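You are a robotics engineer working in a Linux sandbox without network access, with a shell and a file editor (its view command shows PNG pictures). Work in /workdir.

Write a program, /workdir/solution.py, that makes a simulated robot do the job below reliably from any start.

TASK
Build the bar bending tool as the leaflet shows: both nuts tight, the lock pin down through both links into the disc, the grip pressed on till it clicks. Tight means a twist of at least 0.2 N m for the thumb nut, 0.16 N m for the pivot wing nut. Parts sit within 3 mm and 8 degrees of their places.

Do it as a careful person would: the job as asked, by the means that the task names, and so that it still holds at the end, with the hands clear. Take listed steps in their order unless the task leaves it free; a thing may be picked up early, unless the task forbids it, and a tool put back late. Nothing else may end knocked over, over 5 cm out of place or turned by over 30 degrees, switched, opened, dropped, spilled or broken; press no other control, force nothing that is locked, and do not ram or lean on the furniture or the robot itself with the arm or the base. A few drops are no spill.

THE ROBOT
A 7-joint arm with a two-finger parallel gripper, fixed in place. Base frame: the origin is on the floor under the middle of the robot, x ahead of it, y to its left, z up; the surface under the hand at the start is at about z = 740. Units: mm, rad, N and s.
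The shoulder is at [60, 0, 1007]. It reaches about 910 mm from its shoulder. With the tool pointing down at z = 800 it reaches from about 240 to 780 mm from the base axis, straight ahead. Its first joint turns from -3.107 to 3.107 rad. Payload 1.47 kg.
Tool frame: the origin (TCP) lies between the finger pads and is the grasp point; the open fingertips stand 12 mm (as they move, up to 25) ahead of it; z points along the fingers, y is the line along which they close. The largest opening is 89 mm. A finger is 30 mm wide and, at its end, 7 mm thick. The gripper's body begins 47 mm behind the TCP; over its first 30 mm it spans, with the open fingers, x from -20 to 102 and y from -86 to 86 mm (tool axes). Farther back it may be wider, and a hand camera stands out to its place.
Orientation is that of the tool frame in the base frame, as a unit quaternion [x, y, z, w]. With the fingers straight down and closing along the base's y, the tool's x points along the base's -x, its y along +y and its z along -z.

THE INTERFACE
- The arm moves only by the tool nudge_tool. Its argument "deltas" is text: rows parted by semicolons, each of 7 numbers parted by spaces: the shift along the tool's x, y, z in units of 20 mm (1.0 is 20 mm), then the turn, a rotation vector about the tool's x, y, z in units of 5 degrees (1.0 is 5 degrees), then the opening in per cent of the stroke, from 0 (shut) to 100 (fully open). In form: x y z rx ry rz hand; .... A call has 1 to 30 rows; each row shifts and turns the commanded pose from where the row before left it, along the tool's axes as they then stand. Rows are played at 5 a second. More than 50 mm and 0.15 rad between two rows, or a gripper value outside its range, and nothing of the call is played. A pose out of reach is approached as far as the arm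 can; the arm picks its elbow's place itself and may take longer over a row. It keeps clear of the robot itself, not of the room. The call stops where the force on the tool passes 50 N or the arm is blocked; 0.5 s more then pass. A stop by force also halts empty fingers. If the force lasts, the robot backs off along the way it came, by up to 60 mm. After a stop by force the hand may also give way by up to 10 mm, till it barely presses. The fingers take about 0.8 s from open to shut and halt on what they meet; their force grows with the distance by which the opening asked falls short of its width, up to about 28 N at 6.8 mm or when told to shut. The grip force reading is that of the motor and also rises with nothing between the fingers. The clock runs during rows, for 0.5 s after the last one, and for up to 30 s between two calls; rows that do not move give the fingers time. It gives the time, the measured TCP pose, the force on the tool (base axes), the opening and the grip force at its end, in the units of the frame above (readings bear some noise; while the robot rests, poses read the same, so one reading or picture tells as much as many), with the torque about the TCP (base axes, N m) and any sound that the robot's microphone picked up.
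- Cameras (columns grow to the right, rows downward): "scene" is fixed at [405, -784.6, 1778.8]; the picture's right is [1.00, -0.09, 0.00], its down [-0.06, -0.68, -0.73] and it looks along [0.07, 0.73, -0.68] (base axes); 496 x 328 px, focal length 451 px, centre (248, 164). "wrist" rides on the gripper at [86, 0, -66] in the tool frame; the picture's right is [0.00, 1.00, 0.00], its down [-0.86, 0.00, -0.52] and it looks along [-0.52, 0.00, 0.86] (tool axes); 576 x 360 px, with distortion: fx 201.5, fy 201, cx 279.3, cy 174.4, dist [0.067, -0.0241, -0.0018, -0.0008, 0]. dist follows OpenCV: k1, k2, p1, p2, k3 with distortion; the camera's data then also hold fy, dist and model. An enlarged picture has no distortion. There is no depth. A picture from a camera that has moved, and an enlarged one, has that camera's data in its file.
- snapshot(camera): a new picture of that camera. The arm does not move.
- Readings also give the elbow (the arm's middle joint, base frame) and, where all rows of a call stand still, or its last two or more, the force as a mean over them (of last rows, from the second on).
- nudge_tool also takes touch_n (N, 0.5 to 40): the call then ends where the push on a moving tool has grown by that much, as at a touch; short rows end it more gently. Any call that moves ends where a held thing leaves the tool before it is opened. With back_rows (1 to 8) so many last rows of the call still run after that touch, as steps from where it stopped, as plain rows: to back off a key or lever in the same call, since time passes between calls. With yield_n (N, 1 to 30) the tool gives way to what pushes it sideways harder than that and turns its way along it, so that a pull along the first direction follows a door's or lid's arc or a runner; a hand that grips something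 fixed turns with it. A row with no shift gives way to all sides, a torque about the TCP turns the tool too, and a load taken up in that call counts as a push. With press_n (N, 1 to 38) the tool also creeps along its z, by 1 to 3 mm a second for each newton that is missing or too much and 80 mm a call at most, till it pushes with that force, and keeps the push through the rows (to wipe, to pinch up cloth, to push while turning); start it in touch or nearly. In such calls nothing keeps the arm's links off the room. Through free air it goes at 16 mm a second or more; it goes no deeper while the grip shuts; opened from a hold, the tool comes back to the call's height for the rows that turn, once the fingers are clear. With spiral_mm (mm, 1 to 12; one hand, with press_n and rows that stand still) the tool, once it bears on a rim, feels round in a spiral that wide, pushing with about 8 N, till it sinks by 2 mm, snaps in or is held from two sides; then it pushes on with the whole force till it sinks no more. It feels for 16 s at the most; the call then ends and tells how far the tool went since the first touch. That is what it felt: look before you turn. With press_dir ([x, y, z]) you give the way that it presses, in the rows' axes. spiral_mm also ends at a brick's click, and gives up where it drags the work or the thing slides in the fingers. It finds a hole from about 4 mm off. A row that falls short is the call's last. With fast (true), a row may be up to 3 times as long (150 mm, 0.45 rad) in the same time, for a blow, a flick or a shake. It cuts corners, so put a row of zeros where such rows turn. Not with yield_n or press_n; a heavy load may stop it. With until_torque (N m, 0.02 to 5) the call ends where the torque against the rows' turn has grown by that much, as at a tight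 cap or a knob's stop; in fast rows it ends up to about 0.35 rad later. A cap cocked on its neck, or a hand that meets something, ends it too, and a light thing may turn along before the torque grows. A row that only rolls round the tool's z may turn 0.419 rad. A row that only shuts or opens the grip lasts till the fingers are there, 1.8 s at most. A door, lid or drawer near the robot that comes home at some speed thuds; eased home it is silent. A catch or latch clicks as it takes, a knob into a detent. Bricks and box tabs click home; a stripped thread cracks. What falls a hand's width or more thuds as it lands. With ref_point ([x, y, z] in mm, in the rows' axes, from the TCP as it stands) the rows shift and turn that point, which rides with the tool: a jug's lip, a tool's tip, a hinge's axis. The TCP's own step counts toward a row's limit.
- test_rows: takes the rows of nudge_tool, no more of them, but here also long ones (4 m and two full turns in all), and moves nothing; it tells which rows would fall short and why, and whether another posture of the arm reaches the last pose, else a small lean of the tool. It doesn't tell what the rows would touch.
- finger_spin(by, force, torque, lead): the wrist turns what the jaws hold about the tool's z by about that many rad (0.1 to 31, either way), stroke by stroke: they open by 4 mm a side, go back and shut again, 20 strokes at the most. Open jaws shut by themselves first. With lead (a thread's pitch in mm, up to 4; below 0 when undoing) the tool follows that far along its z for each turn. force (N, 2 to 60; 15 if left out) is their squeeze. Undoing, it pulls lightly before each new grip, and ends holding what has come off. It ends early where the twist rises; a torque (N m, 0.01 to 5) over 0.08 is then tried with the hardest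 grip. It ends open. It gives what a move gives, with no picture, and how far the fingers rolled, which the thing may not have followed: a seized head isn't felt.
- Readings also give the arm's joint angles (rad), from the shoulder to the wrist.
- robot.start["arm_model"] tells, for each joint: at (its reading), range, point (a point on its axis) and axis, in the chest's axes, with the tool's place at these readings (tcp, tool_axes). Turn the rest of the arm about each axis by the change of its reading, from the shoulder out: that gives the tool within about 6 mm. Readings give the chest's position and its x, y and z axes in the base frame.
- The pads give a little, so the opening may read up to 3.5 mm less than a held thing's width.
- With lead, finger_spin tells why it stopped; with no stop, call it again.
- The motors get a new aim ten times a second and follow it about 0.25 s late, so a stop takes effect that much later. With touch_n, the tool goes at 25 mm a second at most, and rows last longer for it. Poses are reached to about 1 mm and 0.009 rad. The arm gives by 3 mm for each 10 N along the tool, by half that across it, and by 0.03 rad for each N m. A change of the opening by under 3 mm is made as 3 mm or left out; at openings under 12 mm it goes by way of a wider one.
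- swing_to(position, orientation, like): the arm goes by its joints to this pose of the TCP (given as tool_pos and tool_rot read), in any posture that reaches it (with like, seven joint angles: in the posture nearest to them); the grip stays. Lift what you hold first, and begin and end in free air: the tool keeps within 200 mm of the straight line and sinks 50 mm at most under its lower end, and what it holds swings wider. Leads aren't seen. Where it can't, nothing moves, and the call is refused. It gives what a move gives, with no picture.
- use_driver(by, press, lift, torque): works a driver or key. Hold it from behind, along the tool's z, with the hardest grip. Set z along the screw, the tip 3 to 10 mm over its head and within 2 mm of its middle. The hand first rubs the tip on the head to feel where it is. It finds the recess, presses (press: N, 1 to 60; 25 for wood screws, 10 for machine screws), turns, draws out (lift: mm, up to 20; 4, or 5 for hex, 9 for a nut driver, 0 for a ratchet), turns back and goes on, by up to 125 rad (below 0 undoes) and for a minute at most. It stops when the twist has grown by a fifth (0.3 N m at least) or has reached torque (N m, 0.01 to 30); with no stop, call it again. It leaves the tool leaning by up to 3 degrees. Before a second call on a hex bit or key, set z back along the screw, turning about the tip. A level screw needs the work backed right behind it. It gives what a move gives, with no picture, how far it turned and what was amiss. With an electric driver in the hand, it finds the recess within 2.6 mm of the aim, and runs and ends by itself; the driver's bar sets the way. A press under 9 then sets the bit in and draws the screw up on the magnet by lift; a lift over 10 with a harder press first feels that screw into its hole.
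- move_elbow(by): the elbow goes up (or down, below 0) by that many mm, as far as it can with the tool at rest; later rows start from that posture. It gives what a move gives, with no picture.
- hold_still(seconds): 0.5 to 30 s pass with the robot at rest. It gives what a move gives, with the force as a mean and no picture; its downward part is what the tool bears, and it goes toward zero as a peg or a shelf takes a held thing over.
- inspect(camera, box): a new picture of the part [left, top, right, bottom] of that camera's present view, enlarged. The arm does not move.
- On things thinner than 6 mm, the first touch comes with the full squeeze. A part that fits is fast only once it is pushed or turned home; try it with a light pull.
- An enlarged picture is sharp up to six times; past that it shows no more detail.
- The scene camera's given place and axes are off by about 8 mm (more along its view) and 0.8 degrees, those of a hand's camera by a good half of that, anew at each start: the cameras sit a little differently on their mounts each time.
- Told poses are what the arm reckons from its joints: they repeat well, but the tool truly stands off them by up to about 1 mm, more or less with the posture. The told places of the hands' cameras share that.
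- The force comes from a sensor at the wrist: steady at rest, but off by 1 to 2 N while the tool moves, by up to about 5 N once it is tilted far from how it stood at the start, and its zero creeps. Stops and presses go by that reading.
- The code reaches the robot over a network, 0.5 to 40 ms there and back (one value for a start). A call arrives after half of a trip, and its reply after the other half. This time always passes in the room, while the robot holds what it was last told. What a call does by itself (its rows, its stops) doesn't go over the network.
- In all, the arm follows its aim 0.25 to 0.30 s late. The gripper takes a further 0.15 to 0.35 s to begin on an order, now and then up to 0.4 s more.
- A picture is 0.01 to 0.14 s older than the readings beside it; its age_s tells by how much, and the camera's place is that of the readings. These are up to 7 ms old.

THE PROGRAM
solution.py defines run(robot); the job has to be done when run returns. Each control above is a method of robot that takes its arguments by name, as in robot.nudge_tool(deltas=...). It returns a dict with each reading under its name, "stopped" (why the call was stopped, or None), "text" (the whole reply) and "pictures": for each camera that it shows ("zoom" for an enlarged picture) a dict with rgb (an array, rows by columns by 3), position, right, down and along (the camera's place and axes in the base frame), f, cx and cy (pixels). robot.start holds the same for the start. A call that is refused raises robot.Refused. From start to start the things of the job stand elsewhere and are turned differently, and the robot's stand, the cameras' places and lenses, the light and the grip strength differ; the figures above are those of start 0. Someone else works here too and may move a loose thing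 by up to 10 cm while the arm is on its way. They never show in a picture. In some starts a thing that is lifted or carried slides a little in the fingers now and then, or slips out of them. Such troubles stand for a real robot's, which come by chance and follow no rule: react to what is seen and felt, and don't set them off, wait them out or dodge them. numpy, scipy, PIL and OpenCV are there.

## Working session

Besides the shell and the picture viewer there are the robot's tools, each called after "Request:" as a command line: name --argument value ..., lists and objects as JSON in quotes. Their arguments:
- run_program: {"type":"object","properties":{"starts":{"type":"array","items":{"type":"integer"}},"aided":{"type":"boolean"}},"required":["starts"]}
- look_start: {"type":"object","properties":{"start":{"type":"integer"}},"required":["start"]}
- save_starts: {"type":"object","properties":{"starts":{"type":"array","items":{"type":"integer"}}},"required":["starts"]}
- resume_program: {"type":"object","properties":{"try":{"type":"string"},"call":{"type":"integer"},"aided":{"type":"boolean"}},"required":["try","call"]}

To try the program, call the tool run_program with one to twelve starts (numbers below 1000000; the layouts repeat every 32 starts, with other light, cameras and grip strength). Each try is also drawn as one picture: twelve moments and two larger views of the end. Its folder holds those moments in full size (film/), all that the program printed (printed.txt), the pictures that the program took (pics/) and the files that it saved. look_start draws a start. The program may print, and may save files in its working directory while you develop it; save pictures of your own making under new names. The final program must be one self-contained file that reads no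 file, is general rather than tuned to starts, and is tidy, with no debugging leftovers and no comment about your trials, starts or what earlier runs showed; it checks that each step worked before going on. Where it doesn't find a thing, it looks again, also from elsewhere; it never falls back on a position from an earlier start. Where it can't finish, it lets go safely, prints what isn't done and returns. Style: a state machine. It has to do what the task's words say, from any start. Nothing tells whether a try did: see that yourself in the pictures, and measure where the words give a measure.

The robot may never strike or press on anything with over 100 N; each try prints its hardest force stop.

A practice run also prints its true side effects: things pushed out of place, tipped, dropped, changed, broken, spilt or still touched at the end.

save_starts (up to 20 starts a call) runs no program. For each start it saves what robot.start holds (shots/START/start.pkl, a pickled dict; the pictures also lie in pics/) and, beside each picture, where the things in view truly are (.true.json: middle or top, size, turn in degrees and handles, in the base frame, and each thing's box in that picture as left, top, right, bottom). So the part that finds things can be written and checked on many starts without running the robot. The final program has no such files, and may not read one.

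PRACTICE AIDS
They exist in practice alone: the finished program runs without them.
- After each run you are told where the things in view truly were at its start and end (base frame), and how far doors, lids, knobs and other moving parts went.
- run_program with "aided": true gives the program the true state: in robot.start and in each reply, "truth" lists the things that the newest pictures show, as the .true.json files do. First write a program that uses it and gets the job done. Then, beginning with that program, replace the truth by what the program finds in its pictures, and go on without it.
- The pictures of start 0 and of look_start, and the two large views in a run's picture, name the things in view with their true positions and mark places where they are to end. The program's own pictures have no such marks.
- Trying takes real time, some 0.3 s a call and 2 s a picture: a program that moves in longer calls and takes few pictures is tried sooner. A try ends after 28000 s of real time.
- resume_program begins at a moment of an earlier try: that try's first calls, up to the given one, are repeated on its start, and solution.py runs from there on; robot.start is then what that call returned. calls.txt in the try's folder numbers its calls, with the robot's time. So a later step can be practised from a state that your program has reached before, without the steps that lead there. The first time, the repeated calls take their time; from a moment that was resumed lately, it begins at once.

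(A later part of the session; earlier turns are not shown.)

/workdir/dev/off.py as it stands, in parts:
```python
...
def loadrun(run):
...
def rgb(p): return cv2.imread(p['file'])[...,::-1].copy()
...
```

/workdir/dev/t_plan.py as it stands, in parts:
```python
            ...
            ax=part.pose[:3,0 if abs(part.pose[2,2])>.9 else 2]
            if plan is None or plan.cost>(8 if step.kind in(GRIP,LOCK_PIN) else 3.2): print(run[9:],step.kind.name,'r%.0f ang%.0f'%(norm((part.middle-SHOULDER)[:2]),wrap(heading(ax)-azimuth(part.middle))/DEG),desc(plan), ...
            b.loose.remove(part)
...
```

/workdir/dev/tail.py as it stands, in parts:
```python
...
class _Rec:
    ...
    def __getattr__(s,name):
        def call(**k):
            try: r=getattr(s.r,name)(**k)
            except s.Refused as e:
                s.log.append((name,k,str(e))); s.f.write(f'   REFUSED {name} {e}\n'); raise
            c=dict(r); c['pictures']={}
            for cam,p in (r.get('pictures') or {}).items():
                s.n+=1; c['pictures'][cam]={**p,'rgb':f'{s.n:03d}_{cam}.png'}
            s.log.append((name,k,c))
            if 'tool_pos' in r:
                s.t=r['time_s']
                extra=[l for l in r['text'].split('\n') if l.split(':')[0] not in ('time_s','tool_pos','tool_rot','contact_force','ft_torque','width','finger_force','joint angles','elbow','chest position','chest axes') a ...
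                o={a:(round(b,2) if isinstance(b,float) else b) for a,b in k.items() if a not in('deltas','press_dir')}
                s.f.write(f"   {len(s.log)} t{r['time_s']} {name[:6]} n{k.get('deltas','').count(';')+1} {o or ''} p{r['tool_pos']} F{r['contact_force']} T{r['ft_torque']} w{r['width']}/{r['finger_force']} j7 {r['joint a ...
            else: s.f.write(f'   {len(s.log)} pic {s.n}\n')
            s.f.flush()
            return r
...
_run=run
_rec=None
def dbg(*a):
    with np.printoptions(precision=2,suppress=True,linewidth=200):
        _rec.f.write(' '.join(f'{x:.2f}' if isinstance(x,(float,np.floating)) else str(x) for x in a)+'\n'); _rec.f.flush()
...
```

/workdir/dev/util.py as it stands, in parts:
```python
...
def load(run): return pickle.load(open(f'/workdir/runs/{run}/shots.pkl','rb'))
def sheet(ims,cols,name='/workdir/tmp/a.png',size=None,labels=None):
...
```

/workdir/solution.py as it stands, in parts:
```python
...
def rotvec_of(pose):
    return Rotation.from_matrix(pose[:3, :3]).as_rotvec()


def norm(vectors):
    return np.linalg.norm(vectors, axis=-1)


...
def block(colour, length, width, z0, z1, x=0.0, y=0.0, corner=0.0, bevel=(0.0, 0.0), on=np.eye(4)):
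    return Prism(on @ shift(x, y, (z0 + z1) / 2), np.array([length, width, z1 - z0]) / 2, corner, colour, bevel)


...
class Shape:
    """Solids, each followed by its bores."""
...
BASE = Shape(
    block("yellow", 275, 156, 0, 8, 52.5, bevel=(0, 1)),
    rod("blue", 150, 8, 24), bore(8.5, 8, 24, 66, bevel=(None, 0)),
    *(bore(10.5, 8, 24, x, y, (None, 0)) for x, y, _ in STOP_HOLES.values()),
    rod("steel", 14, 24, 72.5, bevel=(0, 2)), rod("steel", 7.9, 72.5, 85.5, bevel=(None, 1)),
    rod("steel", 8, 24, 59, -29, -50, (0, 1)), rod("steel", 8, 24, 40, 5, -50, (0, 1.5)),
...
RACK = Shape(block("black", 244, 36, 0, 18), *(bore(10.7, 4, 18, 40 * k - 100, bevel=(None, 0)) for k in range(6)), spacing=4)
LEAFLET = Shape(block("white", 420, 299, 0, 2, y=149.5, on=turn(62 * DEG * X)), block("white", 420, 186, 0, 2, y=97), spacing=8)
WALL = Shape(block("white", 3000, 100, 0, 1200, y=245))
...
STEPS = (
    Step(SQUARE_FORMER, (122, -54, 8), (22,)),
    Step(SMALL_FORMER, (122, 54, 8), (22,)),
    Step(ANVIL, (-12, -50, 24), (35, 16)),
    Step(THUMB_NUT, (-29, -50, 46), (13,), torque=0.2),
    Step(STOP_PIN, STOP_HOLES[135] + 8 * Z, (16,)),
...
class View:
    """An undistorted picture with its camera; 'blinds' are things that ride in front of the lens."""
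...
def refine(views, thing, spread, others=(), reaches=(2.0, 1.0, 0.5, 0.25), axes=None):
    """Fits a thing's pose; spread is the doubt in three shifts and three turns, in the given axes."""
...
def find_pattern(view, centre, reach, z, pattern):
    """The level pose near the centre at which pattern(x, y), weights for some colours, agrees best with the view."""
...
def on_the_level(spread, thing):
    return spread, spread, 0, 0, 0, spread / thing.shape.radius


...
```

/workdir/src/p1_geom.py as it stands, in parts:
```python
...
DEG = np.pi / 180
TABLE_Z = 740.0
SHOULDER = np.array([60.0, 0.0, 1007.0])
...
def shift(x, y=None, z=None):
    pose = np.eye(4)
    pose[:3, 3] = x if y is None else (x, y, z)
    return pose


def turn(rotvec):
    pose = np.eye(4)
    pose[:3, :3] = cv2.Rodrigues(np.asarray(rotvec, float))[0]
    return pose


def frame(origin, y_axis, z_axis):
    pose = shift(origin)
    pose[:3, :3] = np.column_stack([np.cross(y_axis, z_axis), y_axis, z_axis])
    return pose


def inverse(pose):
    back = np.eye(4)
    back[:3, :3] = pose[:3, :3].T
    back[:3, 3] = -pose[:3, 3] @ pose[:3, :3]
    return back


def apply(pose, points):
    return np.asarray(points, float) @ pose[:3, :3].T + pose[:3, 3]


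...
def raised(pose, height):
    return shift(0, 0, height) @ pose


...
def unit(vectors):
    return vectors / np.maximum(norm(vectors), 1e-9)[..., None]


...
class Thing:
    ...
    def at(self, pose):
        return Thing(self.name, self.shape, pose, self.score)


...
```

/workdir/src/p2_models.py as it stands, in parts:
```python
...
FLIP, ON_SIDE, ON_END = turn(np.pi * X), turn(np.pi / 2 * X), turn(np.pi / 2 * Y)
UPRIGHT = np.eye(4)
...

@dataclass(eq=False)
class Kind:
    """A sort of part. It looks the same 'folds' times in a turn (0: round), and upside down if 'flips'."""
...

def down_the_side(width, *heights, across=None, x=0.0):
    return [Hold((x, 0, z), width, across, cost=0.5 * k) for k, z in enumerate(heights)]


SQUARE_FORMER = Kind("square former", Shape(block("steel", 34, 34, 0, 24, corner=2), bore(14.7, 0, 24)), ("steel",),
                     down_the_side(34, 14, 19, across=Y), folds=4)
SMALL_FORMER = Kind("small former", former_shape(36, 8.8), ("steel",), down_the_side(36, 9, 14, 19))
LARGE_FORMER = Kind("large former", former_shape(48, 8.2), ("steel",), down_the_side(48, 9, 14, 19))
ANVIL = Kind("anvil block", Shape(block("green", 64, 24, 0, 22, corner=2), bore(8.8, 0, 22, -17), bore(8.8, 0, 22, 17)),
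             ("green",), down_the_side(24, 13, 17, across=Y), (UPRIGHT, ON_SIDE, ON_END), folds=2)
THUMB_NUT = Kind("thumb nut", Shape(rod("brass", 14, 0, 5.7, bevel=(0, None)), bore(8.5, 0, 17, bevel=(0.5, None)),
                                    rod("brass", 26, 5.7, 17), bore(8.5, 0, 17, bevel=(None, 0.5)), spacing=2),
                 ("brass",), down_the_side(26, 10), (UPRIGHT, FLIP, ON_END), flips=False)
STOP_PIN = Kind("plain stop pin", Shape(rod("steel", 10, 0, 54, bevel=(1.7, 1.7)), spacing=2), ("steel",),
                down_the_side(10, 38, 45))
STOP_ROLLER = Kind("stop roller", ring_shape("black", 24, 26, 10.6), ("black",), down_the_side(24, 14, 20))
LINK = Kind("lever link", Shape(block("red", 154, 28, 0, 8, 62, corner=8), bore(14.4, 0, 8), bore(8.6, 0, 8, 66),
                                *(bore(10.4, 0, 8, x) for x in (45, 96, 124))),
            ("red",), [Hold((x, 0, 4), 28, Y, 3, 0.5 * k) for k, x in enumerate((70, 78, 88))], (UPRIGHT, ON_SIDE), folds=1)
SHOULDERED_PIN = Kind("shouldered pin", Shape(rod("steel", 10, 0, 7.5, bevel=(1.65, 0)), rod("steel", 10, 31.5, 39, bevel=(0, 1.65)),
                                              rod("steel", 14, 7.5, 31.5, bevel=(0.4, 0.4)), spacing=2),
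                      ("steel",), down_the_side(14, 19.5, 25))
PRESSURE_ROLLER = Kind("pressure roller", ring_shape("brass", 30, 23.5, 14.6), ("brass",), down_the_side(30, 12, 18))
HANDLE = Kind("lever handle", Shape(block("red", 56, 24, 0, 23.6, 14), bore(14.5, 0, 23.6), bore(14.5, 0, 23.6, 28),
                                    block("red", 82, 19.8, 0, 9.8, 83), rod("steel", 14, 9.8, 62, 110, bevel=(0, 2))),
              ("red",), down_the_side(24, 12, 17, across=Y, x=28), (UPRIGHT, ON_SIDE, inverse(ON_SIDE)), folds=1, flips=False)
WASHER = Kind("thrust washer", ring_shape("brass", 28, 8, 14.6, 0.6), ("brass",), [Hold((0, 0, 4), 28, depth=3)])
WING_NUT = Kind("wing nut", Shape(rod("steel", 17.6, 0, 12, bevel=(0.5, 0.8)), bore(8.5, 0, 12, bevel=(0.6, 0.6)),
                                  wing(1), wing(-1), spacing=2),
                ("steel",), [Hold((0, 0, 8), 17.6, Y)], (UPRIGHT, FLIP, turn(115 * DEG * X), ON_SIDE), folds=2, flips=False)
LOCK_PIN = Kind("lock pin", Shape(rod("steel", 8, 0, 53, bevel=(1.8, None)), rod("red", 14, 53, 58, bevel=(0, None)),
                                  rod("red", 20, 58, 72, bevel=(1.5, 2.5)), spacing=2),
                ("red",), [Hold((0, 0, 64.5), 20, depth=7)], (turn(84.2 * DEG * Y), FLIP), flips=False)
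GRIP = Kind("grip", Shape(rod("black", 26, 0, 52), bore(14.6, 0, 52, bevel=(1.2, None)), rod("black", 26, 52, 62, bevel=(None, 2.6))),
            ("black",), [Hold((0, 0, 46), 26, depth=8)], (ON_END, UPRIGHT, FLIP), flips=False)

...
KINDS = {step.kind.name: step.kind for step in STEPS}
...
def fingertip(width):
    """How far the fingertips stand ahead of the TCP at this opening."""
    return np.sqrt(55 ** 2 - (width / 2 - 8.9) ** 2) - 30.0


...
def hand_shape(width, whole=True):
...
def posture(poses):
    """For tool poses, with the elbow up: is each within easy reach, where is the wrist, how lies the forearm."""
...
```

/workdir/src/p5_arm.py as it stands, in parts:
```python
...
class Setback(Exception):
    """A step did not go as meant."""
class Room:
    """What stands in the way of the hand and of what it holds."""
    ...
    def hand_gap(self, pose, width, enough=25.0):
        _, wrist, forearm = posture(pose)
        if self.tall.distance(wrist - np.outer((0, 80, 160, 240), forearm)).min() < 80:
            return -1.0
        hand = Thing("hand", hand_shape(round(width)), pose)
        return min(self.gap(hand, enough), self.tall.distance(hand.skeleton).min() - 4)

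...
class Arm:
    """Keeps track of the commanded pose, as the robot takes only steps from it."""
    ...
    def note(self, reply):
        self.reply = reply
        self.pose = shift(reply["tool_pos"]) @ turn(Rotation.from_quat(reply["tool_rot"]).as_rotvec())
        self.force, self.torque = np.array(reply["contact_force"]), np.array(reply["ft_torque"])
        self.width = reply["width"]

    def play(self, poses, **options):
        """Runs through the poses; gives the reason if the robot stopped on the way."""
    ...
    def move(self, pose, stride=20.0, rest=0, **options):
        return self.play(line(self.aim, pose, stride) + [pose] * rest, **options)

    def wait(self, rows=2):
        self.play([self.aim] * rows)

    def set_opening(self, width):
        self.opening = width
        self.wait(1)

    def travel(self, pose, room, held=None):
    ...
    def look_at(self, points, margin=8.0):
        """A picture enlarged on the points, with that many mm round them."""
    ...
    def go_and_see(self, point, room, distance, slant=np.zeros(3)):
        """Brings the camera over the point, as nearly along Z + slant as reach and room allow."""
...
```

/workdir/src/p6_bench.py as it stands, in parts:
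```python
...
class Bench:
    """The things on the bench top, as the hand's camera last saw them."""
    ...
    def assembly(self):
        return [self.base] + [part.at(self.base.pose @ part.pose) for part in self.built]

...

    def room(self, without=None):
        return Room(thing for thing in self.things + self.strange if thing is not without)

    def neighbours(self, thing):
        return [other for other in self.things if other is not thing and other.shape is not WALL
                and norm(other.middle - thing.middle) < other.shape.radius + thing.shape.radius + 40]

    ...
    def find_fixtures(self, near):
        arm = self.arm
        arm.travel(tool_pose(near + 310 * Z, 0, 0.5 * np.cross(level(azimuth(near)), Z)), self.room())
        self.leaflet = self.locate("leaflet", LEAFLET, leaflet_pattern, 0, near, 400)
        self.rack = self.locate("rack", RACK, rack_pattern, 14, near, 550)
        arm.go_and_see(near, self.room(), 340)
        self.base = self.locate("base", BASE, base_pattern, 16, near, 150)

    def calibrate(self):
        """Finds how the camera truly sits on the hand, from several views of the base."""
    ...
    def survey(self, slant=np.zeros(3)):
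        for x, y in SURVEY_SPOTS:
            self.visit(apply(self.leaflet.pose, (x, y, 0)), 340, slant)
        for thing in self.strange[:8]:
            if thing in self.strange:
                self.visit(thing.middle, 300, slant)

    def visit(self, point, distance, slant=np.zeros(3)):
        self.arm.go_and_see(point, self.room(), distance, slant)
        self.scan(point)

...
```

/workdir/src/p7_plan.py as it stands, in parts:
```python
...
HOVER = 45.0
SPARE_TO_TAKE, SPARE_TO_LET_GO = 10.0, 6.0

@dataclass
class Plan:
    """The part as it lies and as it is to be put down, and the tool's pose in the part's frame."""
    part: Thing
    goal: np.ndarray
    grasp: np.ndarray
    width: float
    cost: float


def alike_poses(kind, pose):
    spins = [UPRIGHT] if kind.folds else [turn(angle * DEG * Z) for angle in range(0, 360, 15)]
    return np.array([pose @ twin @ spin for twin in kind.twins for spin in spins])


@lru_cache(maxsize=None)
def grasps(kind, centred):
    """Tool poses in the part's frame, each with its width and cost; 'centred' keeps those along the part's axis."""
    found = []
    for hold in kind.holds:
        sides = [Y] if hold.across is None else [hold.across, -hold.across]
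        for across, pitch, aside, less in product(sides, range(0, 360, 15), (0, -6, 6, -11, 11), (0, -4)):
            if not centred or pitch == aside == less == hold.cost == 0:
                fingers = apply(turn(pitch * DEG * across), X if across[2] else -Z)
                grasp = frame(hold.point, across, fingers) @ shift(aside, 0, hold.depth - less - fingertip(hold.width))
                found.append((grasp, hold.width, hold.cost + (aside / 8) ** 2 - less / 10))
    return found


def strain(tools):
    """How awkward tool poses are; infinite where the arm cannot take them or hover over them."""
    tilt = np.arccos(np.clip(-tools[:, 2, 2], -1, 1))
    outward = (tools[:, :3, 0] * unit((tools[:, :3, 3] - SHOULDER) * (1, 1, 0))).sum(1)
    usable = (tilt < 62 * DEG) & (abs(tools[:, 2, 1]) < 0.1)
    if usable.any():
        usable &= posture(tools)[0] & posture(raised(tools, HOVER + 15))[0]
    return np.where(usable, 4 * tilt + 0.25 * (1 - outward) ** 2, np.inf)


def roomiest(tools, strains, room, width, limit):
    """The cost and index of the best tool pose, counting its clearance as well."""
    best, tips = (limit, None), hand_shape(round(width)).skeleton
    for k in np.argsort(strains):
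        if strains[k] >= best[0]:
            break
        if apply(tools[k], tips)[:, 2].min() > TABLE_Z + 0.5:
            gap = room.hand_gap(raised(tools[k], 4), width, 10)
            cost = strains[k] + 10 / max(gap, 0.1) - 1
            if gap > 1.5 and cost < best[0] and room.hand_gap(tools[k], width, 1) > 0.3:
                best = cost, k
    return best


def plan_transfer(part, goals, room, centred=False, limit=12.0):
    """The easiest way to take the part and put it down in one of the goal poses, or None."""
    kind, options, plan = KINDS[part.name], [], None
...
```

```bash
cd /workdir && python3 - <<'EOF'
s=open('src/p2_models.py').read()
old=s[s.index("@dataclass\nclass Hold"):s.index("@dataclass(eq=False)\nclass Kind")]
new='''@dataclass
class Hold:
    """Where the pads can meet a part from both sides, given as points midway between them."""
    points: np.ndarray
    width: float
    across: np.ndarray
    cost: float = 0.0


def round_hold(diameter, *stretches):
    return [Hold(np.outer(np.concatenate([np.arange(z0, z1, 0.5) for z0, z1 in stretches]), Z), diameter, Y)]


def flat_hold(width, across, centre, size, cost=0.0):
    """Two flat faces of the given size: along the first and the second of the axes that lie in them."""
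    axes = [axis for axis in (X, Y, Z) if not axis @ across]
    offsets = np.array(list(product(*(np.arange(0.5 - length / 2, length / 2) for length in size))))
    return [Hold(centre + offsets @ axes, width, side * across, cost) for side in (1, -1)]


'''
s=s.replace(old,new)
old=s[s.index("def down_the_side"):s.index("SQUARE_FORMER =")]
s=s.replace(old,'')
for a,b in [("down_the_side(34, 14, 19, across=Y)","flat_hold(34, Y, (0, 0, 12), (30, 24))"),
("down_the_side(36, 9, 14, 19)","round_hold(36, (1, 8), (16, 23))"),
("down_the_side(48, 9, 14, 19)","round_hold(48, (1, 8), (16, 23))"),
('("green",), down_the_side(24, 13, 17, across=Y), (','("green",), flat_hold(24, Y, (0, 0, 11), (30, 22)) + flat_hold(22, Z, (0, 0, 11), (24, 24), 1),\n             ('),
("down_the_side(26, 10)","round_hold(26, (6, 17))"),
("down_the_side(10, 38, 45)","round_hold(10, (28, 52))"),
("down_the_side(24, 14, 20)","round_hold(24, (1, 25))"),
("[Hold((x, 0, 4), 28, Y, 3, 0.5 * k) for k, x in enumerate((70, 78, 88))], (UPRIGHT, ON_SIDE), folds=1)","[hold for x in (70, 55, 85, 40) for hold in flat_hold(28, Y, (x, 0, 4), (30, 8), abs(x - 65) / 15)],\n            (UPRIGHT,), folds=1)"),
("down_the_side(14, 19.5, 25)","round_hold(14, (8, 31))"),
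("down_the_side(30, 12, 18)","round_hold(30, (1, 22.5))"),
("down_the_side(24, 12, 17, across=Y, x=28), (","flat_hold(24, Y, (27, 0, 12), (30, 23)) + flat_hold(23.6, Z, (27, 0, 11.8), (30, 24), 1),\n              ("),
("[Hold((0, 0, 4), 28, depth=3)]","round_hold(28, (1, 7.5))"),
("[Hold((0, 0, 8), 17.6, Y)], (","flat_hold(17.6, Y, (0, 0, 6), (1, 11)) + flat_hold(40, X, (0, 0, 16), (4, 5), 1),\n                ("),
("[Hold((0, 0, 64.5), 20, depth=7)]","round_hold(20, (59.5, 69.5))"),
("[Hold((0, 0, 46), 26, depth=8)]","round_hold(26, (26, 59))"),
]:
    assert a in s,a
    s=s.replace(a,b)
open('src/p2_models.py','w').write(s)

s=open('src/p7_plan.py').read()
old=s[s.index("@lru_cache(maxsize=None)\ndef grasps"):]
new='''@lru_cache(maxsize=None)
def grasps(kind, centred):
    """Tool poses in the part's frame, each with its width and cost; 'centred' keeps those along the part's axis."""
    found = []
    for hold, pitch, aside in product(kind.holds, range(0, 360, 15), (0, -6, 6, -11, 11)):
        if centred and (pitch or aside or hold.cost):
            continue
        fingers = apply(turn(pitch * DEG * hold.across), X if hold.across[2] else -Z)
        middle = frame(hold.points.mean(0), hold.across, fingers) @ shift(aside, 0, 0)
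        x, _, z = apply(inverse(middle), hold.points).T
        extent = np.ptp(hold.points[:, 1 if hold.across[2] else 2])
        for tip in np.arange(-extent / 2, max(extent, 14), np.clip(extent / 8, 0.75, 2.5)):
            touching = (abs(x) < 14) & (z < tip - 1.5) & (z > tip - 36)
            if touching.any() and np.ptp(hold.points[touching, 1 if hold.across[2] else 2]) >= max(3, 0.3 * extent):
                cost = hold.cost + (x[touching].mean() / 10) ** 2 + abs(aside) / 20 + 4 * max(0.8 - touching.mean(), 0)
                cost += 0.02 * abs(tip - z.max() - 3)
                found.append((middle @ shift(0, 0, tip - fingertip(hold.width)), hold.width, cost))
    return found


def strain(tools, width):
    """How awkward tool poses are; infinite where the arm cannot take them or hover over them."""
    tilt = np.arccos(np.clip(-tools[:, 2, 2], -1, 1))
    outward = (tools[:, :3, 0] * unit((tools[:, :3, 3] - SHOULDER) * (1, 1, 0))).sum(1)
    lowest = tools[:, 2, 3] + fingertip(width) * tools[:, 2, 2] - 15 * abs(tools[:, 2, 0])
    usable = (tilt < 62 * DEG) & (abs(tools[:, 2, 1]) < 0.1) & (lowest > TABLE_Z + 0.5)
    if usable.any():
        usable[usable] = posture(np.array([tools[usable], raised(tools[usable], HOVER + 15)]))[0].all(0)
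    return np.where(usable, 4 * tilt + 0.25 * (1 - outward) ** 2, np.inf)


def roomiest(tools, strains, room, width, limit):
    """The cost and index of the best tool pose, counting its clearance as well."""
    best = limit, None
    for k in np.argsort(strains):
        if strains[k] >= best[0]:
            break
        gap = room.hand_gap(raised(tools[k], 4), width, 10)
        cost = strains[k] + 10 / max(gap, 0.1) - 1
        if gap > 1.5 and cost < best[0] and room.hand_gap(tools[k], width, 1) > 0.3:
            best = cost, k
    return best


def plan_transfer(part, goals, room, centred=False, limit=14.0):
    """The easiest way to take the part and put it down in one of the goal poses, or None."""
    kind, options, plan = KINDS[part.name], [], None
    starts, ends = alike_poses(kind, part.pose), np.concatenate([alike_poses(kind, goal) for goal in goals])
    for grasp, width, cost in grasps(kind, centred):
        taking = strain(starts @ grasp, width)
        if taking.min() < np.inf:
            putting = strain(ends @ grasp, width)
            options.append((cost + taking.min() + putting.min(), cost, grasp, width, taking, putting))
    itself = Room([part.at(UPRIGHT)])
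    for least, cost, grasp, width, taking, putting in sorted(options, key=lambda option: option[0]):
        if least >= limit - 0.3:
            break
        if itself.gap(Thing("hand", hand_shape(round(width + SPARE_TO_TAKE)), grasp), 4) < 3:
            continue
        first, start = roomiest(starts @ grasp, taking, room, width + SPARE_TO_TAKE, limit - cost - putting.min())
        if start is not None:
            second, end = roomiest(ends @ grasp, putting, room, width + SPARE_TO_LET_GO, limit - cost - first)
            if end is not None:
                limit = cost + first + second
                plan = Plan(part.at(starts[start]), ends[end], grasp, width, limit)
    return plan


'''
s=s.replace(old,new)
open('src/p7_plan.py','w').write(s)
EOF
sed -i 's/(8 if step.kind in(GRIP,LOCK_PIN) else 3.2)/(9 if step.kind in(GRIP,LOCK_PIN) else 5)/' dev/t_plan.py
export OMP_NUM_THREADS=1; python3 dev/t_plan.py 011_start1 010_start2 011_start3 011_start4 > tmp/o1 & python3 dev/t_plan.py 011_start5 011_start7 011_start8 011_start9 011_start10 > tmp/o2; wait; cat tmp/o1 tmp/o2
```

```text
1 lever link r779 ang98 NONE 0.6s
-- 011_start1 11
2 lever link r747 ang69 c9.2 tilt 30/30 twist 69/-80 g[ 62.   0. -22.] 0.7s
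-- 010_start2 9
-- 011_start3 9
4 lever link r485 ang-157 c11.6 tilt 45/45 twist 24/83 g[ 79.   0. -21.] 1.1s
4 lock pin r795 ang85 NONE 0.1s
4 grip r695 ang105 NONE 0.1s
-- 011_start4 9
5 lever link r796 ang35 c9.1 tilt 30/30 twist 35/-72 g[ 62.   0. -22.] 0.7s
5 thrust washer r807 ang-65 c7.7 tilt 30/30 twist -5/-78 g[ -2.   0. -22.] 0.1s
5 grip r726 ang-88 NONE 0.1s
-- 011_start5 10
7 thumb nut r825 ang-80 NONE 0.0s
7 wing nut r707 ang-31 NONE 0.0s
-- 011_start7 10
8 lever handle r800 ang137 NONE 0.3s
8 wing nut r736 ang61 NONE 0.0s
-- 011_start8 10
9 square former r580 ang71 c8.6 tilt 60/30 twist 70/-57 g[10.  0. 30.] 1.1s
9 lever link r809 ang43 c10.5 tilt 30/30 twist 44/-68 g[32.  0. 30.] 0.7s
-- 011_start9 9
10 small former r780 ang-71 c5.9 tilt 15/15 twist -161/-44 g[ 12.   0. -11.] 0.4s
10 lock pin r638 ang-46 NONE 0.1s
10 grip r609 ang17 NONE 0.1s
-- 011_start10 9
```

```bash
cd /workdir && cat > src/p8_job.py <<'EOF'
# ---------------------------------------------------------------- the job

class State(Enum):
    SET_UP = auto()
    CHOOSE = auto()
    TAKE = auto()
    ALIGN = auto()
    INSERT = auto()
    TIGHTEN = auto()
    LET_GO = auto()
    CHECK = auto()
    RECOVER = auto()
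    FINISH = auto()
    END = auto()


class Job:
    """One method for each state; it does that state's work and gives the next state."""

    def __init__(self, robot):
        self.robot = robot
        self.arm = Arm(robot)
        self.bench = Bench(self.arm)
        self.done = 0
        self.plan = self.held = None

    @property
    def step(self):
        return STEPS[self.done]

    def run(self, state=State.SET_UP):
        while state is not State.END:
            dbg('==', state.name, self.done, self.step.kind.name if self.done < len(STEPS) else '', hook=(self, state))
            state = getattr(self, state.name.lower())()

    def set_up(self):
        arm, bench = self.arm, self.bench
        arm.opening = 0
        arm.move(raised(arm.aim, max(TABLE_Z + 310 - arm.aim[2, 3], 0)))
        near = find_pattern(View(self.robot.start["pictures"]["scene"]), (400, 0), 700, TABLE_Z + 16, base_pattern)[0][:3, 3]
        bench.find_fixtures(near)
        bench.find_base(near)
        bench.calibrate()
        bench.find_fixtures(near)
        bench.survey()
        return State.CHOOSE

    def choose(self):
        bench, step = self.bench, self.step
        parts = [part for part in bench.loose if part.name == step.kind.name]
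        part = max(parts, key=lambda part: part.score)
        bench.loose.remove(part)
        self.arm.opening = 0
        bench.visit(part.middle, 260)
        part = min((p for p in bench.loose if p.name == step.kind.name), key=lambda p: norm(p.middle - part.middle))
        self.plan = plan_transfer(part, [bench.seat(step)], bench.room(part), step.torque > 0)
        self.part = part
        self.fit = inverse(bench.seat(step)) @ self.plan.goal
        dbg('plan', self.plan.cost, self.plan.grasp[:3, 3], self.plan.grasp[:3, 2])
        return State.TAKE

    def take(self):
        arm, bench, plan = self.arm, self.bench, self.plan
        arm.opening = plan.width + SPARE_TO_TAKE
        arm.travel(raised(plan.part.pose @ plan.grasp, HOVER), bench.room(self.part))
        others = bench.neighbours(self.part)
        part, support = refine([arm.look_at(plan.part.skeleton)], plan.part, on_the_level(2, plan.part), others)
        dbg('hover', support, part.middle - plan.part.middle)
        if support < 0.3:
            raise Setback(f"the {part.name} is not where it was")
        tool = part.pose @ plan.grasp
        arm.settle(raised(tool, HOVER))
        arm.lower(tool, 5)
        if arm.pose[2, 3] > tool[2, 3] + 2.5:
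            raise Setback(f"the fingers met something beside the {part.name}")
        arm.set_opening(0)
        if not -4 < arm.width - plan.width < 1.5:
            raise Setback(f"the fingers did not close on the {part.name}")
        bench.loose.remove(self.part)
        self.held = part.at(inverse(arm.pose) @ part.pose)
        dbg('held - plan', self.held.middle - part.at(inverse(plan.grasp)).middle)
        self.see_held()
        arm.move(raised(arm.aim, HOVER), 10, rest=1)
        self.see_held()
        return State.ALIGN

    def see_held(self):
        arm = self.arm
        part = self.held.at(arm.pose @ self.held.pose)
        view = arm.look_at(part.skeleton, 10)
        axes = arm.pose @ shift(0, 0, fingertip(arm.width) - 10)
        seen, support = refine([view], part, (2, 1, 2, 0.01, 0.05, 0.01), axes=axes)
        dbg('in hand', support, (seen.middle - part.middle) @ arm.pose[:3, :3], rotvec_of(inverse(arm.pose) @ seen.pose @ inverse(self.held.pose)) / DEG)
        return view, seen

    def align(self):
        arm, bench, step = self.arm, self.bench, self.step
        goal = bench.seat(step) @ self.fit
        room = bench.room()
        arm.travel(raised(goal @ inverse(self.held.pose), max(step.entries[0] + 14, HOVER)), room, self.held)
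        arm.move(raised(goal @ inverse(self.held.pose), step.entries[0] + 10), rest=1)
        view, part = self.see_held()
        self.held = part.at(inverse(arm.pose) @ part.pose)
        wide = arm.look_at(goal[:3, 3], 60)
        base, support = refine([view, wide], bench.base, (2, 2, 0, 0, 0, 0.01), [part, *bench.assembly[1:]], axes=shift(goal[:3, 3]))
        dbg('base', support, (base.pose - bench.base.pose)[:2, 3], rotvec_of(inverse(bench.base.pose) @ base.pose)[2] / DEG)
        bench.base = base
        return State.INSERT

    def insert(self):
        arm, bench, step = self.arm, self.bench, self.step
        tool = bench.seat(step) @ self.fit @ inverse(self.held.pose)
        arm.settle(raised(tool, step.entries[0] + 3))
        for height in [entry - 4 for entry in step.entries if not step.torque] + [-2]:
            stopped = arm.lower(raised(tool, height), 7, [tool[2, 3] + entry for entry in step.entries])
            dbg('insert', height, stopped, (arm.pose - tool)[:3, 3])
            if stopped:
                break
        arm.wait(3)
        return State.TIGHTEN if step.torque else State.LET_GO

    def tighten(self):
        arm = self.arm
        for _ in range(4):
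            arm.note(self.robot.finger_spin(by=31, force=20, torque=0.3, lead=1.25))
            arm.aim, arm.opening = arm.pose, arm.width
            arm.look_at(arm.pose[:3, 3], 40)
        return State.LET_GO

    def let_go(self):
        arm = self.arm
        arm.set_opening(self.plan.width + SPARE_TO_LET_GO)
        self.held = None
        arm.move(raised(arm.aim, HOVER + 15), 10, rest=1)
        return State.CHECK

    def check(self):
        arm, bench, step = self.arm, self.bench, self.step
        part = Thing(step.kind.name, step.kind.shape, bench.seat(step))
        seen, support = refine([arm.look_at(part.skeleton, 10)], part, (0.5, 0.5, 3, 0, 0, 0.05), bench.assembly)
        dbg('check', support, seen.middle - part.middle, rotvec_of(inverse(part.pose) @ seen.pose)[2] / DEG)
        bench.built.append(part.at(inverse(bench.base.pose) @ part.pose))
        self.done += 1
        return State.CHOOSE if self.done < 4 else State.END


def run(robot):
    Job(robot).run()
EOF
python3 - <<'EOF'
s=open('/workdir/src/p5_arm.py').read()
s=s.replace('''    def wait(self''','''    def settle(self, pose):
        """Goes to a pose nearby and takes out what error is left."""
        self.move(pose, 10, rest=1)
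        for _ in range(2):
            dbg('  settle', (self.pose - pose)[:3, 3], rotvec_of(self.pose @ inverse(pose)) / DEG)
            if norm((self.pose - pose)[:2, 3]) < 0.6:
                break
            self.aim = shift(0.6 * (self.pose - self.aim)[:3, 3]) @ self.aim
            self.move(pose, rest=1)

    def lower(self, pose, touch, slow_at=()):
        """Sinks to the pose or to a touch of that force; slowly at the end and round the given heights."""
        height, poses = self.aim[2, 3] - pose[2, 3], []
        while height > 0:
            careful = height < 6 or any(-3 < pose[2, 3] + height - z < 6 for z in slow_at)
            height = max(height - (1.2 if careful else 3.5), 0)
            poses.append(raised(pose, height))
        return self.play(poses, touch_n=touch)

    def wait(self''')
open('/workdir/src/p5_arm.py','w').write(s)
s=open('/workdir/src/p6_bench.py').read()
s=s.replace('''        arm.go_and_see(near, self.room(), 340)
''','''
    def find_base(self, near):
        self.arm.go_and_see(near, self.room(), 340)
''')
s=s.replace('''    def room(self, without=None):''','''    def seat(self, step):
        return self.base.pose @ shift(step.seat)

    def room(self, without=None):''')
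open('/workdir/src/p6_bench.py','w').write(s)
s=open('/workdir/dev/tail.py').read()
a=s.index("def dbg(*a):")
s=s[:a]+'''_SH={**{k:v.shape for k,v in KINDS.items()},'base':BASE,'rack':RACK,'leaflet':LEAFLET,'wall':WALL,**{'K'+k:v for k,v in KINDS.items()},**{f'S{i}':s for i,s in enumerate(STEPS)}}
def _plain(o):
    for k,v in _SH.items():
        if o is v: return ('ref',k)
    if isinstance(o,Thing): return ('thing',o.name,_plain(o.shape),o.pose,o.score)
    if isinstance(o,Shape): return ('shape',o.prisms[0].half)
    if isinstance(o,list): return ('list',[_plain(x) for x in o])
    if isinstance(o,(int,float,np.ndarray,np.floating,str,dict,type(None))): return ('val',o)
    return None
def _unplain(p):
    if p[0]=='ref': return _SH[p[1]]
    if p[0]=='thing': return Thing(p[1],_unplain(p[2]),p[3],p[4])
    if p[0]=='shape': return Shape(block('black',2*p[1][0],2*p[1][1],0,30))
    if p[0]=='list': return [_unplain(x) for x in p[1] if x]
    return p[1]
def dbg(*a,hook=None):
    with np.printoptions(precision=2,suppress=True,linewidth=200):
        _rec.f.write(' '.join(f'{x:.2f}' if isinstance(x,(float,np.floating)) else str(x) for x in a)+(f' @{len(_rec.log)+_rec.first}' if hook else '')+'\\n'); _rec.f.flush()
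    if hook and hook[1].name in('CHOOSE','FINISH'):
        job=hook[0]
        _rec.states[len(_rec.log)+_rec.first]=[{k:_plain(v) for k,v in vars(o).items()} for o in (job,job.arm,job.bench)]
        if job.done>=_STOP: raise KeyboardInterrupt
def run(robot):
    global _rec
    _rec=_Rec(robot); _rec.states={}; _rec.first=0; t=_time.time(); c=_time.process_time()
    try:
        if robot.start['time_s']>0:
            _rec.first=_FROM[1]
            saved=_pk.load(open(f'/workdir/runs/{_FROM[0]}/states.pkl','rb'))[_FROM[1]]
            _rec.start={**saved[1]['reply'][1],'pictures':{'wrist':saved[1]['lens'][1]}}
            job=Job(_rec)
            for o,d in zip((job,job.arm,job.bench),saved):
                for k,v in d.items():
                    if v: setattr(o,k,_unplain(v))
            job.run(State.CHOOSE)
        else: _run(_rec)
    except KeyboardInterrupt: pass
    except Exception:
        dbg(_tb.format_exc()); print(_tb.format_exc()[-200:])
    finally:
        _pk.dump((_rec.start,_rec.log),open('log.pkl','wb')); _pk.dump(_rec.states,open('states.pkl','wb'))
        dbg('real',_time.time()-t,'cpu',_time.process_time()-c,'pics',_rec.n)
'''
s=s.replace("if robot.start['time_s']>0:","if 'wrist' not in (robot.start.get('pictures') or {}):")
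s=s.replace('f"   {len(s.log)} t','f"   {len(s.log)+s.first} t').replace("f'   {len(s.log)} pic","f'   {len(s.log)+s.first} pic")
open('/workdir/dev/tail.py','w').write(s)
EOF
cat > mk.sh <<'EOF'
#!/bin/bash
# mk.sh STOP [run call]
cd /workdir; cat src/p*.py dev/tail.py > solution.py; echo "_STOP=${1:-99}; _FROM=('$2',${3:-0})" >> solution.py; python3 -B -c "import solution"
EOF
chmod +x mk.sh; ./mk.sh
```

```text
(no output)
```

Request:
run_program --starts '[3]' --aided true

```text
start 3: the program ran to its end; ended at 383 s after 167 calls; force stops 0; side effects: none; picture: runs/012_start3/film.png
truly, at the start (base frame, mm): bender base middle [452.0, 42.0, 783.0], turned -88.0 degrees; anvil block middle [456.0, 303.0, 751.0], turned 108.0 degrees; plain stop pin middle [544.0, 433.0, 771.0], turned -93.0 degrees; plain stop pin middle [542.0, 394.0, 771.0], turned -93.0 degrees; stop roller middle [416.0, 231.0, 753.0], turned -176.0 degrees; stop roller middle [380.0, 463.0, 753.0], turned 53.0 degrees; lever link middle [329.0, -371.0, 744.0], turned -158.0 degrees; lever link middle [329.0, -78.0, 744.0], turned -89.0 degrees; large former middle [721.0, 307.0, 752.0], turned -59.0 degrees; shouldered pin middle [713.0, 425.0, 760.0], turned 43.0 degrees; shouldered pin middle [498.0, 491.0, 760.0], turned -65.0 degrees; shouldered pin middle [273.0, 37.0, 760.0], turned 12.0 degrees; pressure roller middle [275.0, 308.0, 752.0], turned -122.0 degrees; lever handle middle [397.0, -229.0, 771.0], turned 41.0 degrees; thrust washer middle [327.0, 446.0, 744.0], turned 106.0 degrees; lock pin middle [436.0, 431.0, 747.0], turned -173.0 degrees
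truly, at the end (base frame, mm): bender base middle [452.0, 42.0, 783.0], turned -88.0 degrees; anvil block middle [399.0, 104.0, 775.0], turned 91.0 degrees; stop roller middle [416.0, 231.0, 753.0], turned -176.0 degrees; lever link middle [329.0, -371.0, 744.0], turned -158.0 degrees; lever link middle [329.0, -78.0, 744.0], turned -89.0 degrees; large former middle [721.0, 307.0, 752.0], turned -59.0 degrees; shouldered pin middle [273.0, 37.0, 760.0], turned 12.0 degrees; pressure roller middle [275.0, 308.0, 752.0], turned -122.0 degrees; lever handle middle [397.0, -229.0, 771.0], turned 41.0 degrees; small former middle [508.0, -25.0, 760.0], turned -59.0 degrees; square former middle [401.0, -29.0, 760.0], turned -88.0 degrees; thumb nut middle [399.0, 121.0, 794.0], turned -100.0 degrees; pivot wing nut middle [610.0, -353.0, 751.0], turned -143.0 degrees; rubber grip middle [552.0, -146.0, 754.0], turned -130.0 degrees; bending tool leaflet middle [687.0, 30.0, 873.0], turned -88.0 degrees
```

```bash
cd /workdir && sed -n '/== CHOOSE 0/,/== CHOOSE 1/p' runs/012_start3/trace.txt | grep -v -E ' pic |still|  pin|rack' | sed 's/mean force.*//' | cut -c1-230; sed -n '/== CHOOSE 1/,/== INSERT 3/p' runs/012_start3/trace.txt | grep -v -E '^   |still|  pin|rack|==' | cut -c1-150;  sed -n '/== INSERT 3/,$p' runs/012_start3/trace.txt | grep -v ' pic '| cut -c1-400
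```

```text
== CHOOSE 0 square former @65
   66 t87.8 nudge_ n26  p[337.9,299.8,929.4] F[0.1,-0.4,-0.1] T[0.07,0.0,0.02] w0.0/20.2 j7 -0.07 
  blob [385. 347.] [37. 38.] black steel ['square former/1 0.83', 'square former/1 0.83', 'small former/1 0.44']
plan 0.62 [ 0.   0.  27.9] [ 0.  0. -1.]
== TAKE 0 square former @68
   69 t90.9 nudge_ n8  p[384.4,347.4,814.3] F[-0.1,-0.2,-0.5] T[0.04,-0.03,0.0] w44.1/0.1 j7 -0.579 
hover 0.77 [0.18 0.4  0.  ]
   71 t91.9 nudge_ n2  p[384.4,348.5,814.5] F[0.3,-0.4,0.2] T[0.07,0.03,0.0] w44.1/0.2 j7 -0.574 
  settle [-0.11  1.25  1.6 ] [ 0.32 -0.02 -0.13]
   72 t92.9 nudge_ n2  p[384.4,346.6,812.9] F[0.1,0.1,-0.3] T[0.0,0.02,0.0] w44.1/0.1 j7 -0.576 
  settle [-0.11 -0.65 -0.  ] [ 0.32 -0.02 -0.13]
   73 t93.8 nudge_ n2  p[384.3,348.3,812.9] F[0.2,-0.3,-0.3] T[0.06,0.03,0.0] w44.1/0.0 j7 -0.574 
   74 t97.4 nudge_ n15 {touch_n: 5} p[384.0,348.1,768.2] F[0.4,-0.1,-0.4] T[0.03,0.06,0.0] w44.1/0.1 j7 -0.552 
   75 t98.8 nudge_ n1  p[384.1,347.8,768.1] F[0.4,-0.4,-0.2] T[0.1,0.13,0.0] w34.0/28.2 j7 -0.553 
held - plan [-0.55  0.51  0.2 ]
in hand 0.79 [ 0.04 -0.02  0.  ] [ 0.03 -0.01 -0.09]
   77 t100.6 nudge_ n6  p[384.5,347.7,813.4] F[0.5,-0.3,-2.1] T[0.05,0.07,-0.01] w34.0/27.6 j7 -0.572 
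in hand 0.79 [0.02 0.02 0.25] [ 0.03 -0.06 -0.06]
== ALIGN 0 square former @78
   79 t104.9 nudge_ n18  p[401.1,-29.8,819.1] F[0.0,-0.5,-2.4] T[0.09,0.0,0.0] w34.0/27.6 j7 -0.08 
   80 t105.8 nudge_ n2  p[401.5,-28.7,806.3] F[0.2,0.0,-2.2] T[0.02,0.03,0.01] w34.0/27.8 j7 -0.093 
in hand 0.93 [0.56 0.02 0.42] [ 0.   -0.28 -0.03]
base 0.79 [-0.3  -0.14] 0.02
== INSERT 0 square former @82
   83 t107.0 nudge_ n2  p[400.2,-29.7,799.5] F[0.5,-0.2,-2.2] T[0.04,0.07,0.0] w34.0/28.2 j7 -0.101 
  settle [-0.65 -0.04 -2.02] [ 0.24 -0.28  0.06]
   84 t107.9 nudge_ n2  p[401.4,-28.7,801.4] F[0.4,0.0,-2.2] T[0.01,0.06,0.0] w34.0/28.1 j7 -0.098 
  settle [ 0.55  0.96 -0.12] [ 0.24 -0.28  0.06]
   85 t108.9 nudge_ n2  p[400.5,-29.7,801.8] F[0.2,-0.3,-2.4] T[0.05,0.03,0.0] w34.0/27.9 j7 -0.099 
   86 t110.6 nudge_ n6 {touch_n: 7} p[401.3,-29.4,794.6] F[0.3,-0.5,-2.2] T[0.09,0.04,0.0] w34.0/28.0 j7 -0.108 
insert 18 None [ 0.45  0.26 18.08]
   87 t112.8 nudge_ n8 {touch_n: 7} p[401.3,-29.5,776.0] F[-1.2,0.0,2.3] T[-0.05,0.11,-0.01] w34.0/27.9 j7 -0.133 
insert -2 None [ 0.45  0.16 -0.52]
   88 t114.0 nudge_ n3  p[401.3,-29.5,776.0] F[-1.1,0.0,2.4] T[-0.04,0.14,-0.01] w34.0/27.3 j7 -0.133 
== LET_GO 0 square former @88
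   89 t116.1 nudge_ n1  p[401.0,-29.5,776.3] F[0.2,-0.4,-0.3] T[0.07,0.03,0.0] w40.3/0.0 j7 -0.131 
   90 t118.3 nudge_ n8  p[401.4,-30.0,835.0] F[0.5,-0.3,-0.6] T[0.06,0.07,0.0] w40.3/0.0 j7 -0.068 
== CHECK 0 square former @90
check 0.87 [0.15 0.32 0.04] 0.07
== CHOOSE 1 small former @91
  blob [358. 275.] [36. 37.] black steel ['small former/1 0.78', 'square former/1 0.40', 'square former/1 0.39']
plan 0.61 [ 0.    0.   -3.24] [-0.  0.  1.]
hover 0.74 [-0.06  0.2   0.  ]
  settle [ 0.07 -0.22  1.06] [ 0.15 -0.06 -0.01]
held - plan [ 0.06 -0.33  0.66]
in hand 0.75 [ 0.08  0.76 -0.55] [ 0.01 -0.18  0.  ]
in hand 0.80 [-0.16  0.66 -0.82] [-0.   -0.23  0.  ]
in hand 0.80 [ 0.45  0.65 -0.59] [ 0.02 -0.29  0.  ]
base 0.54 [-0.07  0.05] -0.33
  settle [ 0.16 -0.35 -1.21] [-0.05 -0.02 -0.22]
insert 18 None [ 0.66  0.15 16.79]
insert -2 stopped in row 8: the force on the tool changed by as much as was asked; the commanded pose now lies on the row's line, as far along as the 
check 0.82 [ 0.41  0.51 -0.17] -0.00
  blob [458. 303.] [27. 66.] green ['anvil block/1 0.84', 'anvil block/1 0.84', 'anvil block/0 0.35']
plan 1.97 [ 0.    0.   -9.41] [-0.  0.  1.]
hover 0.88 [0.06 0.18 0.  ]
  settle [-1.29 -0.61  0.39] [0.39 0.14 0.38]
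  settle [-0.59  0.09  0.59] [0.39 0.14 0.38]
held - plan [ 0.12 -0.13  0.39]
in hand 0.83 [-0.29  0.02 -0.08] [-0.05 -0.   -0.35]
in hand 0.83 [-0.35  0.08  0.08] [-0.02 -0.01 -0.39]
in hand 0.73 [0.07 0.31 3.07] [ 0.08  0.04 -0.36]
base 0.77 [0.19 0.07] 0.36
  settle [ 1.15 -0.15 -0.46] [0.27 0.22 0.32]
  settle [-0.15 -0.15  0.04] [0.27 0.22 0.32]
insert 31 None [ 0.15  0.05 31.04]
insert 12 stopped in row 6: the force on the tool changed by as much as was asked; the commanded pose now lies on the row's line, as far along as the 
check 0.83 [ 0.11 -0.04 -0.06] -0.99
  blob [484. 424.] [27. 29.] brass ['thumb nut/1 0.86', 'thumb nut/-1 0.63', 'thrust washer/1 0.54']
plan 0.29 [ 0.    0.   28.22] [ 0.  0. -1.]
hover 0.82 [0.22 0.11 0.  ]
  settle [ 0.21 -0.46  0.78] [ 0.04 -0.11 -0.01]
held - plan [-0.43 -0.63  0.68]
in hand 0.81 [-0.23  0.95  0.14] [ 0.04 -0.09 -0.  ]
in hand 0.78 [-0.66  1.01  0.2 ] [ 0.02 -0.13 -0.  ]
in hand 0.75 [-0.91  0.93 -0.12] [ 0.04  0.07 -0.  ]
base 0.76 [ 0.19 -0.11] 0.02
== INSERT 3 thumb nut @152
   153 t193.8 nudge_ n2  p[398.0,121.5,830.6] F[0.2,0.0,-0.7] T[0.02,0.04,-0.01] w27.3/27.5 j7 -1.307 
  settle [-0.6  -0.66 -0.18] [ 0.22 -0.31 -0.16]
   154 t194.8 nudge_ n2  p[398.8,122.3,830.5] F[-0.1,0.1,-1.0] T[0.01,0.0,0.0] w27.3/28.1 j7 -1.306 
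  settle [ 0.2   0.14 -0.28] [ 0.22 -0.31 -0.16]
   155 t196.7 nudge_ n12 {touch_n: 7} p[399.0,122.3,826.2] F[0.3,-0.3,-0.5] T[0.06,0.08,0.01] w27.3/28.1 j7 -1.302 stopped in row 7: the force on the tool changed by as much as was asked; the commanded pose now lies on the rows line,as far along as the tool got
insert -2 stopped in row 7: the force on the tool changed by as much as was asked; the commanded pose now lies on the row's line, as far along as the tool got [ 0.4   0.14 11.42]
   156 t197.8 nudge_ n3  p[399.1,122.3,826.2] F[0.0,-0.4,-0.6] T[0.04,0.06,0.0] w27.3/27.8 j7 -1.302 mean force: [0.11,-0.37,-0.49]
== TIGHTEN 3 thumb nut @156
   157 t261.0 finger n1 {by: 31,force: 20,torque: 0.3,lead: 1.25} p[397.9,121.4,823.4] F[0.0,0.0,-0.4] T[0.03,0.0,-0.01] w40.7/0.0 j7 2.716 mean force: [0.02,-0.01,-0.44] | fingers rolled: 19.722 | strokes: 7
   159 t323.1 finger n1 {by: 31,force: 20,torque: 0.3,lead: 1.25} p[398.6,121.5,819.5] F[0.3,-0.4,-0.3] T[0.08,0.04,0.0] w40.7/0.2 j7 2.712 mean force: [0.37,-0.38,-0.22] | fingers rolled: 15.708 | strokes: 6
   161 t366.9 finger n1 {by: 31,force: 20,torque: 0.3,lead: 1.25} p[398.8,121.8,818.1] F[0.1,-0.6,-0.5] T[0.11,0.02,0.0] w40.7/0.0 j7 -0.271 mean force: [0.19,-0.51,-0.52] | fingers rolled: 6.318 | strokes: 5 | stopped: the twist at the wrist rose to the torque asked for
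   163 t379.1 finger n1 {by: 31,force: 20,torque: 0.3,lead: 1.25} p[399.2,121.9,818.1] F[0.4,-0.3,0.0] T[0.07,0.06,0.0] w40.7/0.0 j7 -0.241 mean force: [0.36,-0.36,-0.1] | fingers rolled: 0.017 | strokes: 2 | stopped: the twist at the wrist rose to the torque asked for
== LET_GO 3 thumb nut @164
   165 t380.3 nudge_ n1  p[399.2,121.9,818.1] F[0.4,-0.3,-0.1] T[0.07,0.07,0.0] w31.9/0.1 j7 -0.241 mean force: [0.3,-0.36,-0.11]
   166 t382.4 nudge_ n8  p[398.9,123.1,878.3] F[0.2,-0.4,-0.3] T[0.08,0.03,-0.01] w31.9/0.0 j7 -0.26 
== CHECK 3 thumb nut @166
check 0.75 [-0.15  0.08  0.09] 0.00
real 388.11 cpu 18.77 pics 76
```

```bash
cd /workdir; sed -n '/== TAKE 2/,/== CHOOSE 3/p' runs/012_start3/trace.txt | grep -v -E 'still|  pin|rack|settle' | sed 's/mean force.*//; s/: the force on the tool changed.*tool got//' | cut -c1-200 | tail -28; python3 - <<'EOF'
exec(open('/workdir/dev/off.py').read())
st,log,pics=loadrun('012_start3')
ids=[i for i in range(1,len(pics)) if 118<=pics[i]['call']<=137][:6]+[i for i in range(1,len(pics)) if pics[i]['call'] in (151,152,167)]
sheet([rgb(pics[i]) for i in ids],3,size=(420,261),labels=[pics[i]['call'] for i in ids])
EOF
```

```text
held - plan [ 0.12 -0.13  0.39]
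   123 pic 60
in hand 0.83 [-0.29  0.02 -0.08] [-0.05 -0.   -0.35]
   124 t162.6 nudge_ n6  p[456.8,302.7,817.0] F[0.2,-0.4,-2.5] T[0.08,0.03,0.0] w23.9/28.0 j7 -1.203 
   125 pic 61
in hand 0.83 [-0.35  0.08  0.08] [-0.02 -0.01 -0.39]
== ALIGN 2 anvil block @125
   126 t165.3 nudge_ n10  p[400.4,103.3,844.4] F[-0.1,-0.3,-2.5] T[0.05,0.01,0.0] w23.9/27.8 j7 -1.337 
   127 t166.2 nudge_ n2  p[400.5,103.5,839.9] F[0.1,-0.3,-2.8] T[0.06,0.03,0.0] w23.9/28.3 j7 -1.337 
   128 pic 62
in hand 0.73 [0.07 0.31 3.07] [ 0.08  0.04 -0.36]
   129 pic 63
base 0.77 [0.19 0.07] 0.36
== INSERT 2 anvil block @129
   130 t167.4 nudge_ n2  p[400.5,103.5,836.4] F[0.3,-0.1,-2.6] T[0.02,0.04,0.0] w23.9/27.7 j7 -1.339 
   131 t168.3 nudge_ n2  p[399.2,103.5,836.9] F[0.4,-0.2,-2.7] T[0.04,0.06,0.0] w23.9/28.2 j7 -1.337 
   132 t170.1 nudge_ n6 {touch_n: 7} p[399.5,103.7,829.9] F[0.1,-0.1,-2.5] T[0.03,0.02,0.0] w23.9/28.0 j7 -1.337 
insert 31 None [ 0.15  0.05 31.04]
   133 t171.8 nudge_ n11 {touch_n: 7} p[400.2,103.8,821.2] F[-0.1,-0.2,-2.8] T[0.04,-0.01,0.0] w23.9/28.0 j7 -1.339 stopped in row 6
insert 12 stopped in row 6 [ 0.85  0.15 22.34]
   134 t172.9 nudge_ n3  p[400.4,103.8,821.5] F[0.0,-0.5,-2.6] T[0.08,0.0,0.0] w23.9/28.0 j7 -1.339 
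== LET_GO 2 anvil block @134
   135 t174.1 nudge_ n1  p[400.5,103.9,821.6] F[-0.1,-0.2,-0.4] T[0.05,-0.02,0.01] w29.6/0.0 j7 -1.339 
   136 t176.3 nudge_ n8  p[399.4,103.6,881.5] F[-0.3,-0.6,-0.1] T[0.11,-0.03,0.0] w29.6/0.1 j7 -1.333 
== CHECK 2 anvil block @136
   137 pic 64
check 0.83 [ 0.11 -0.04 -0.06] -0.99
== CHOOSE 3 thumb nut @137
```

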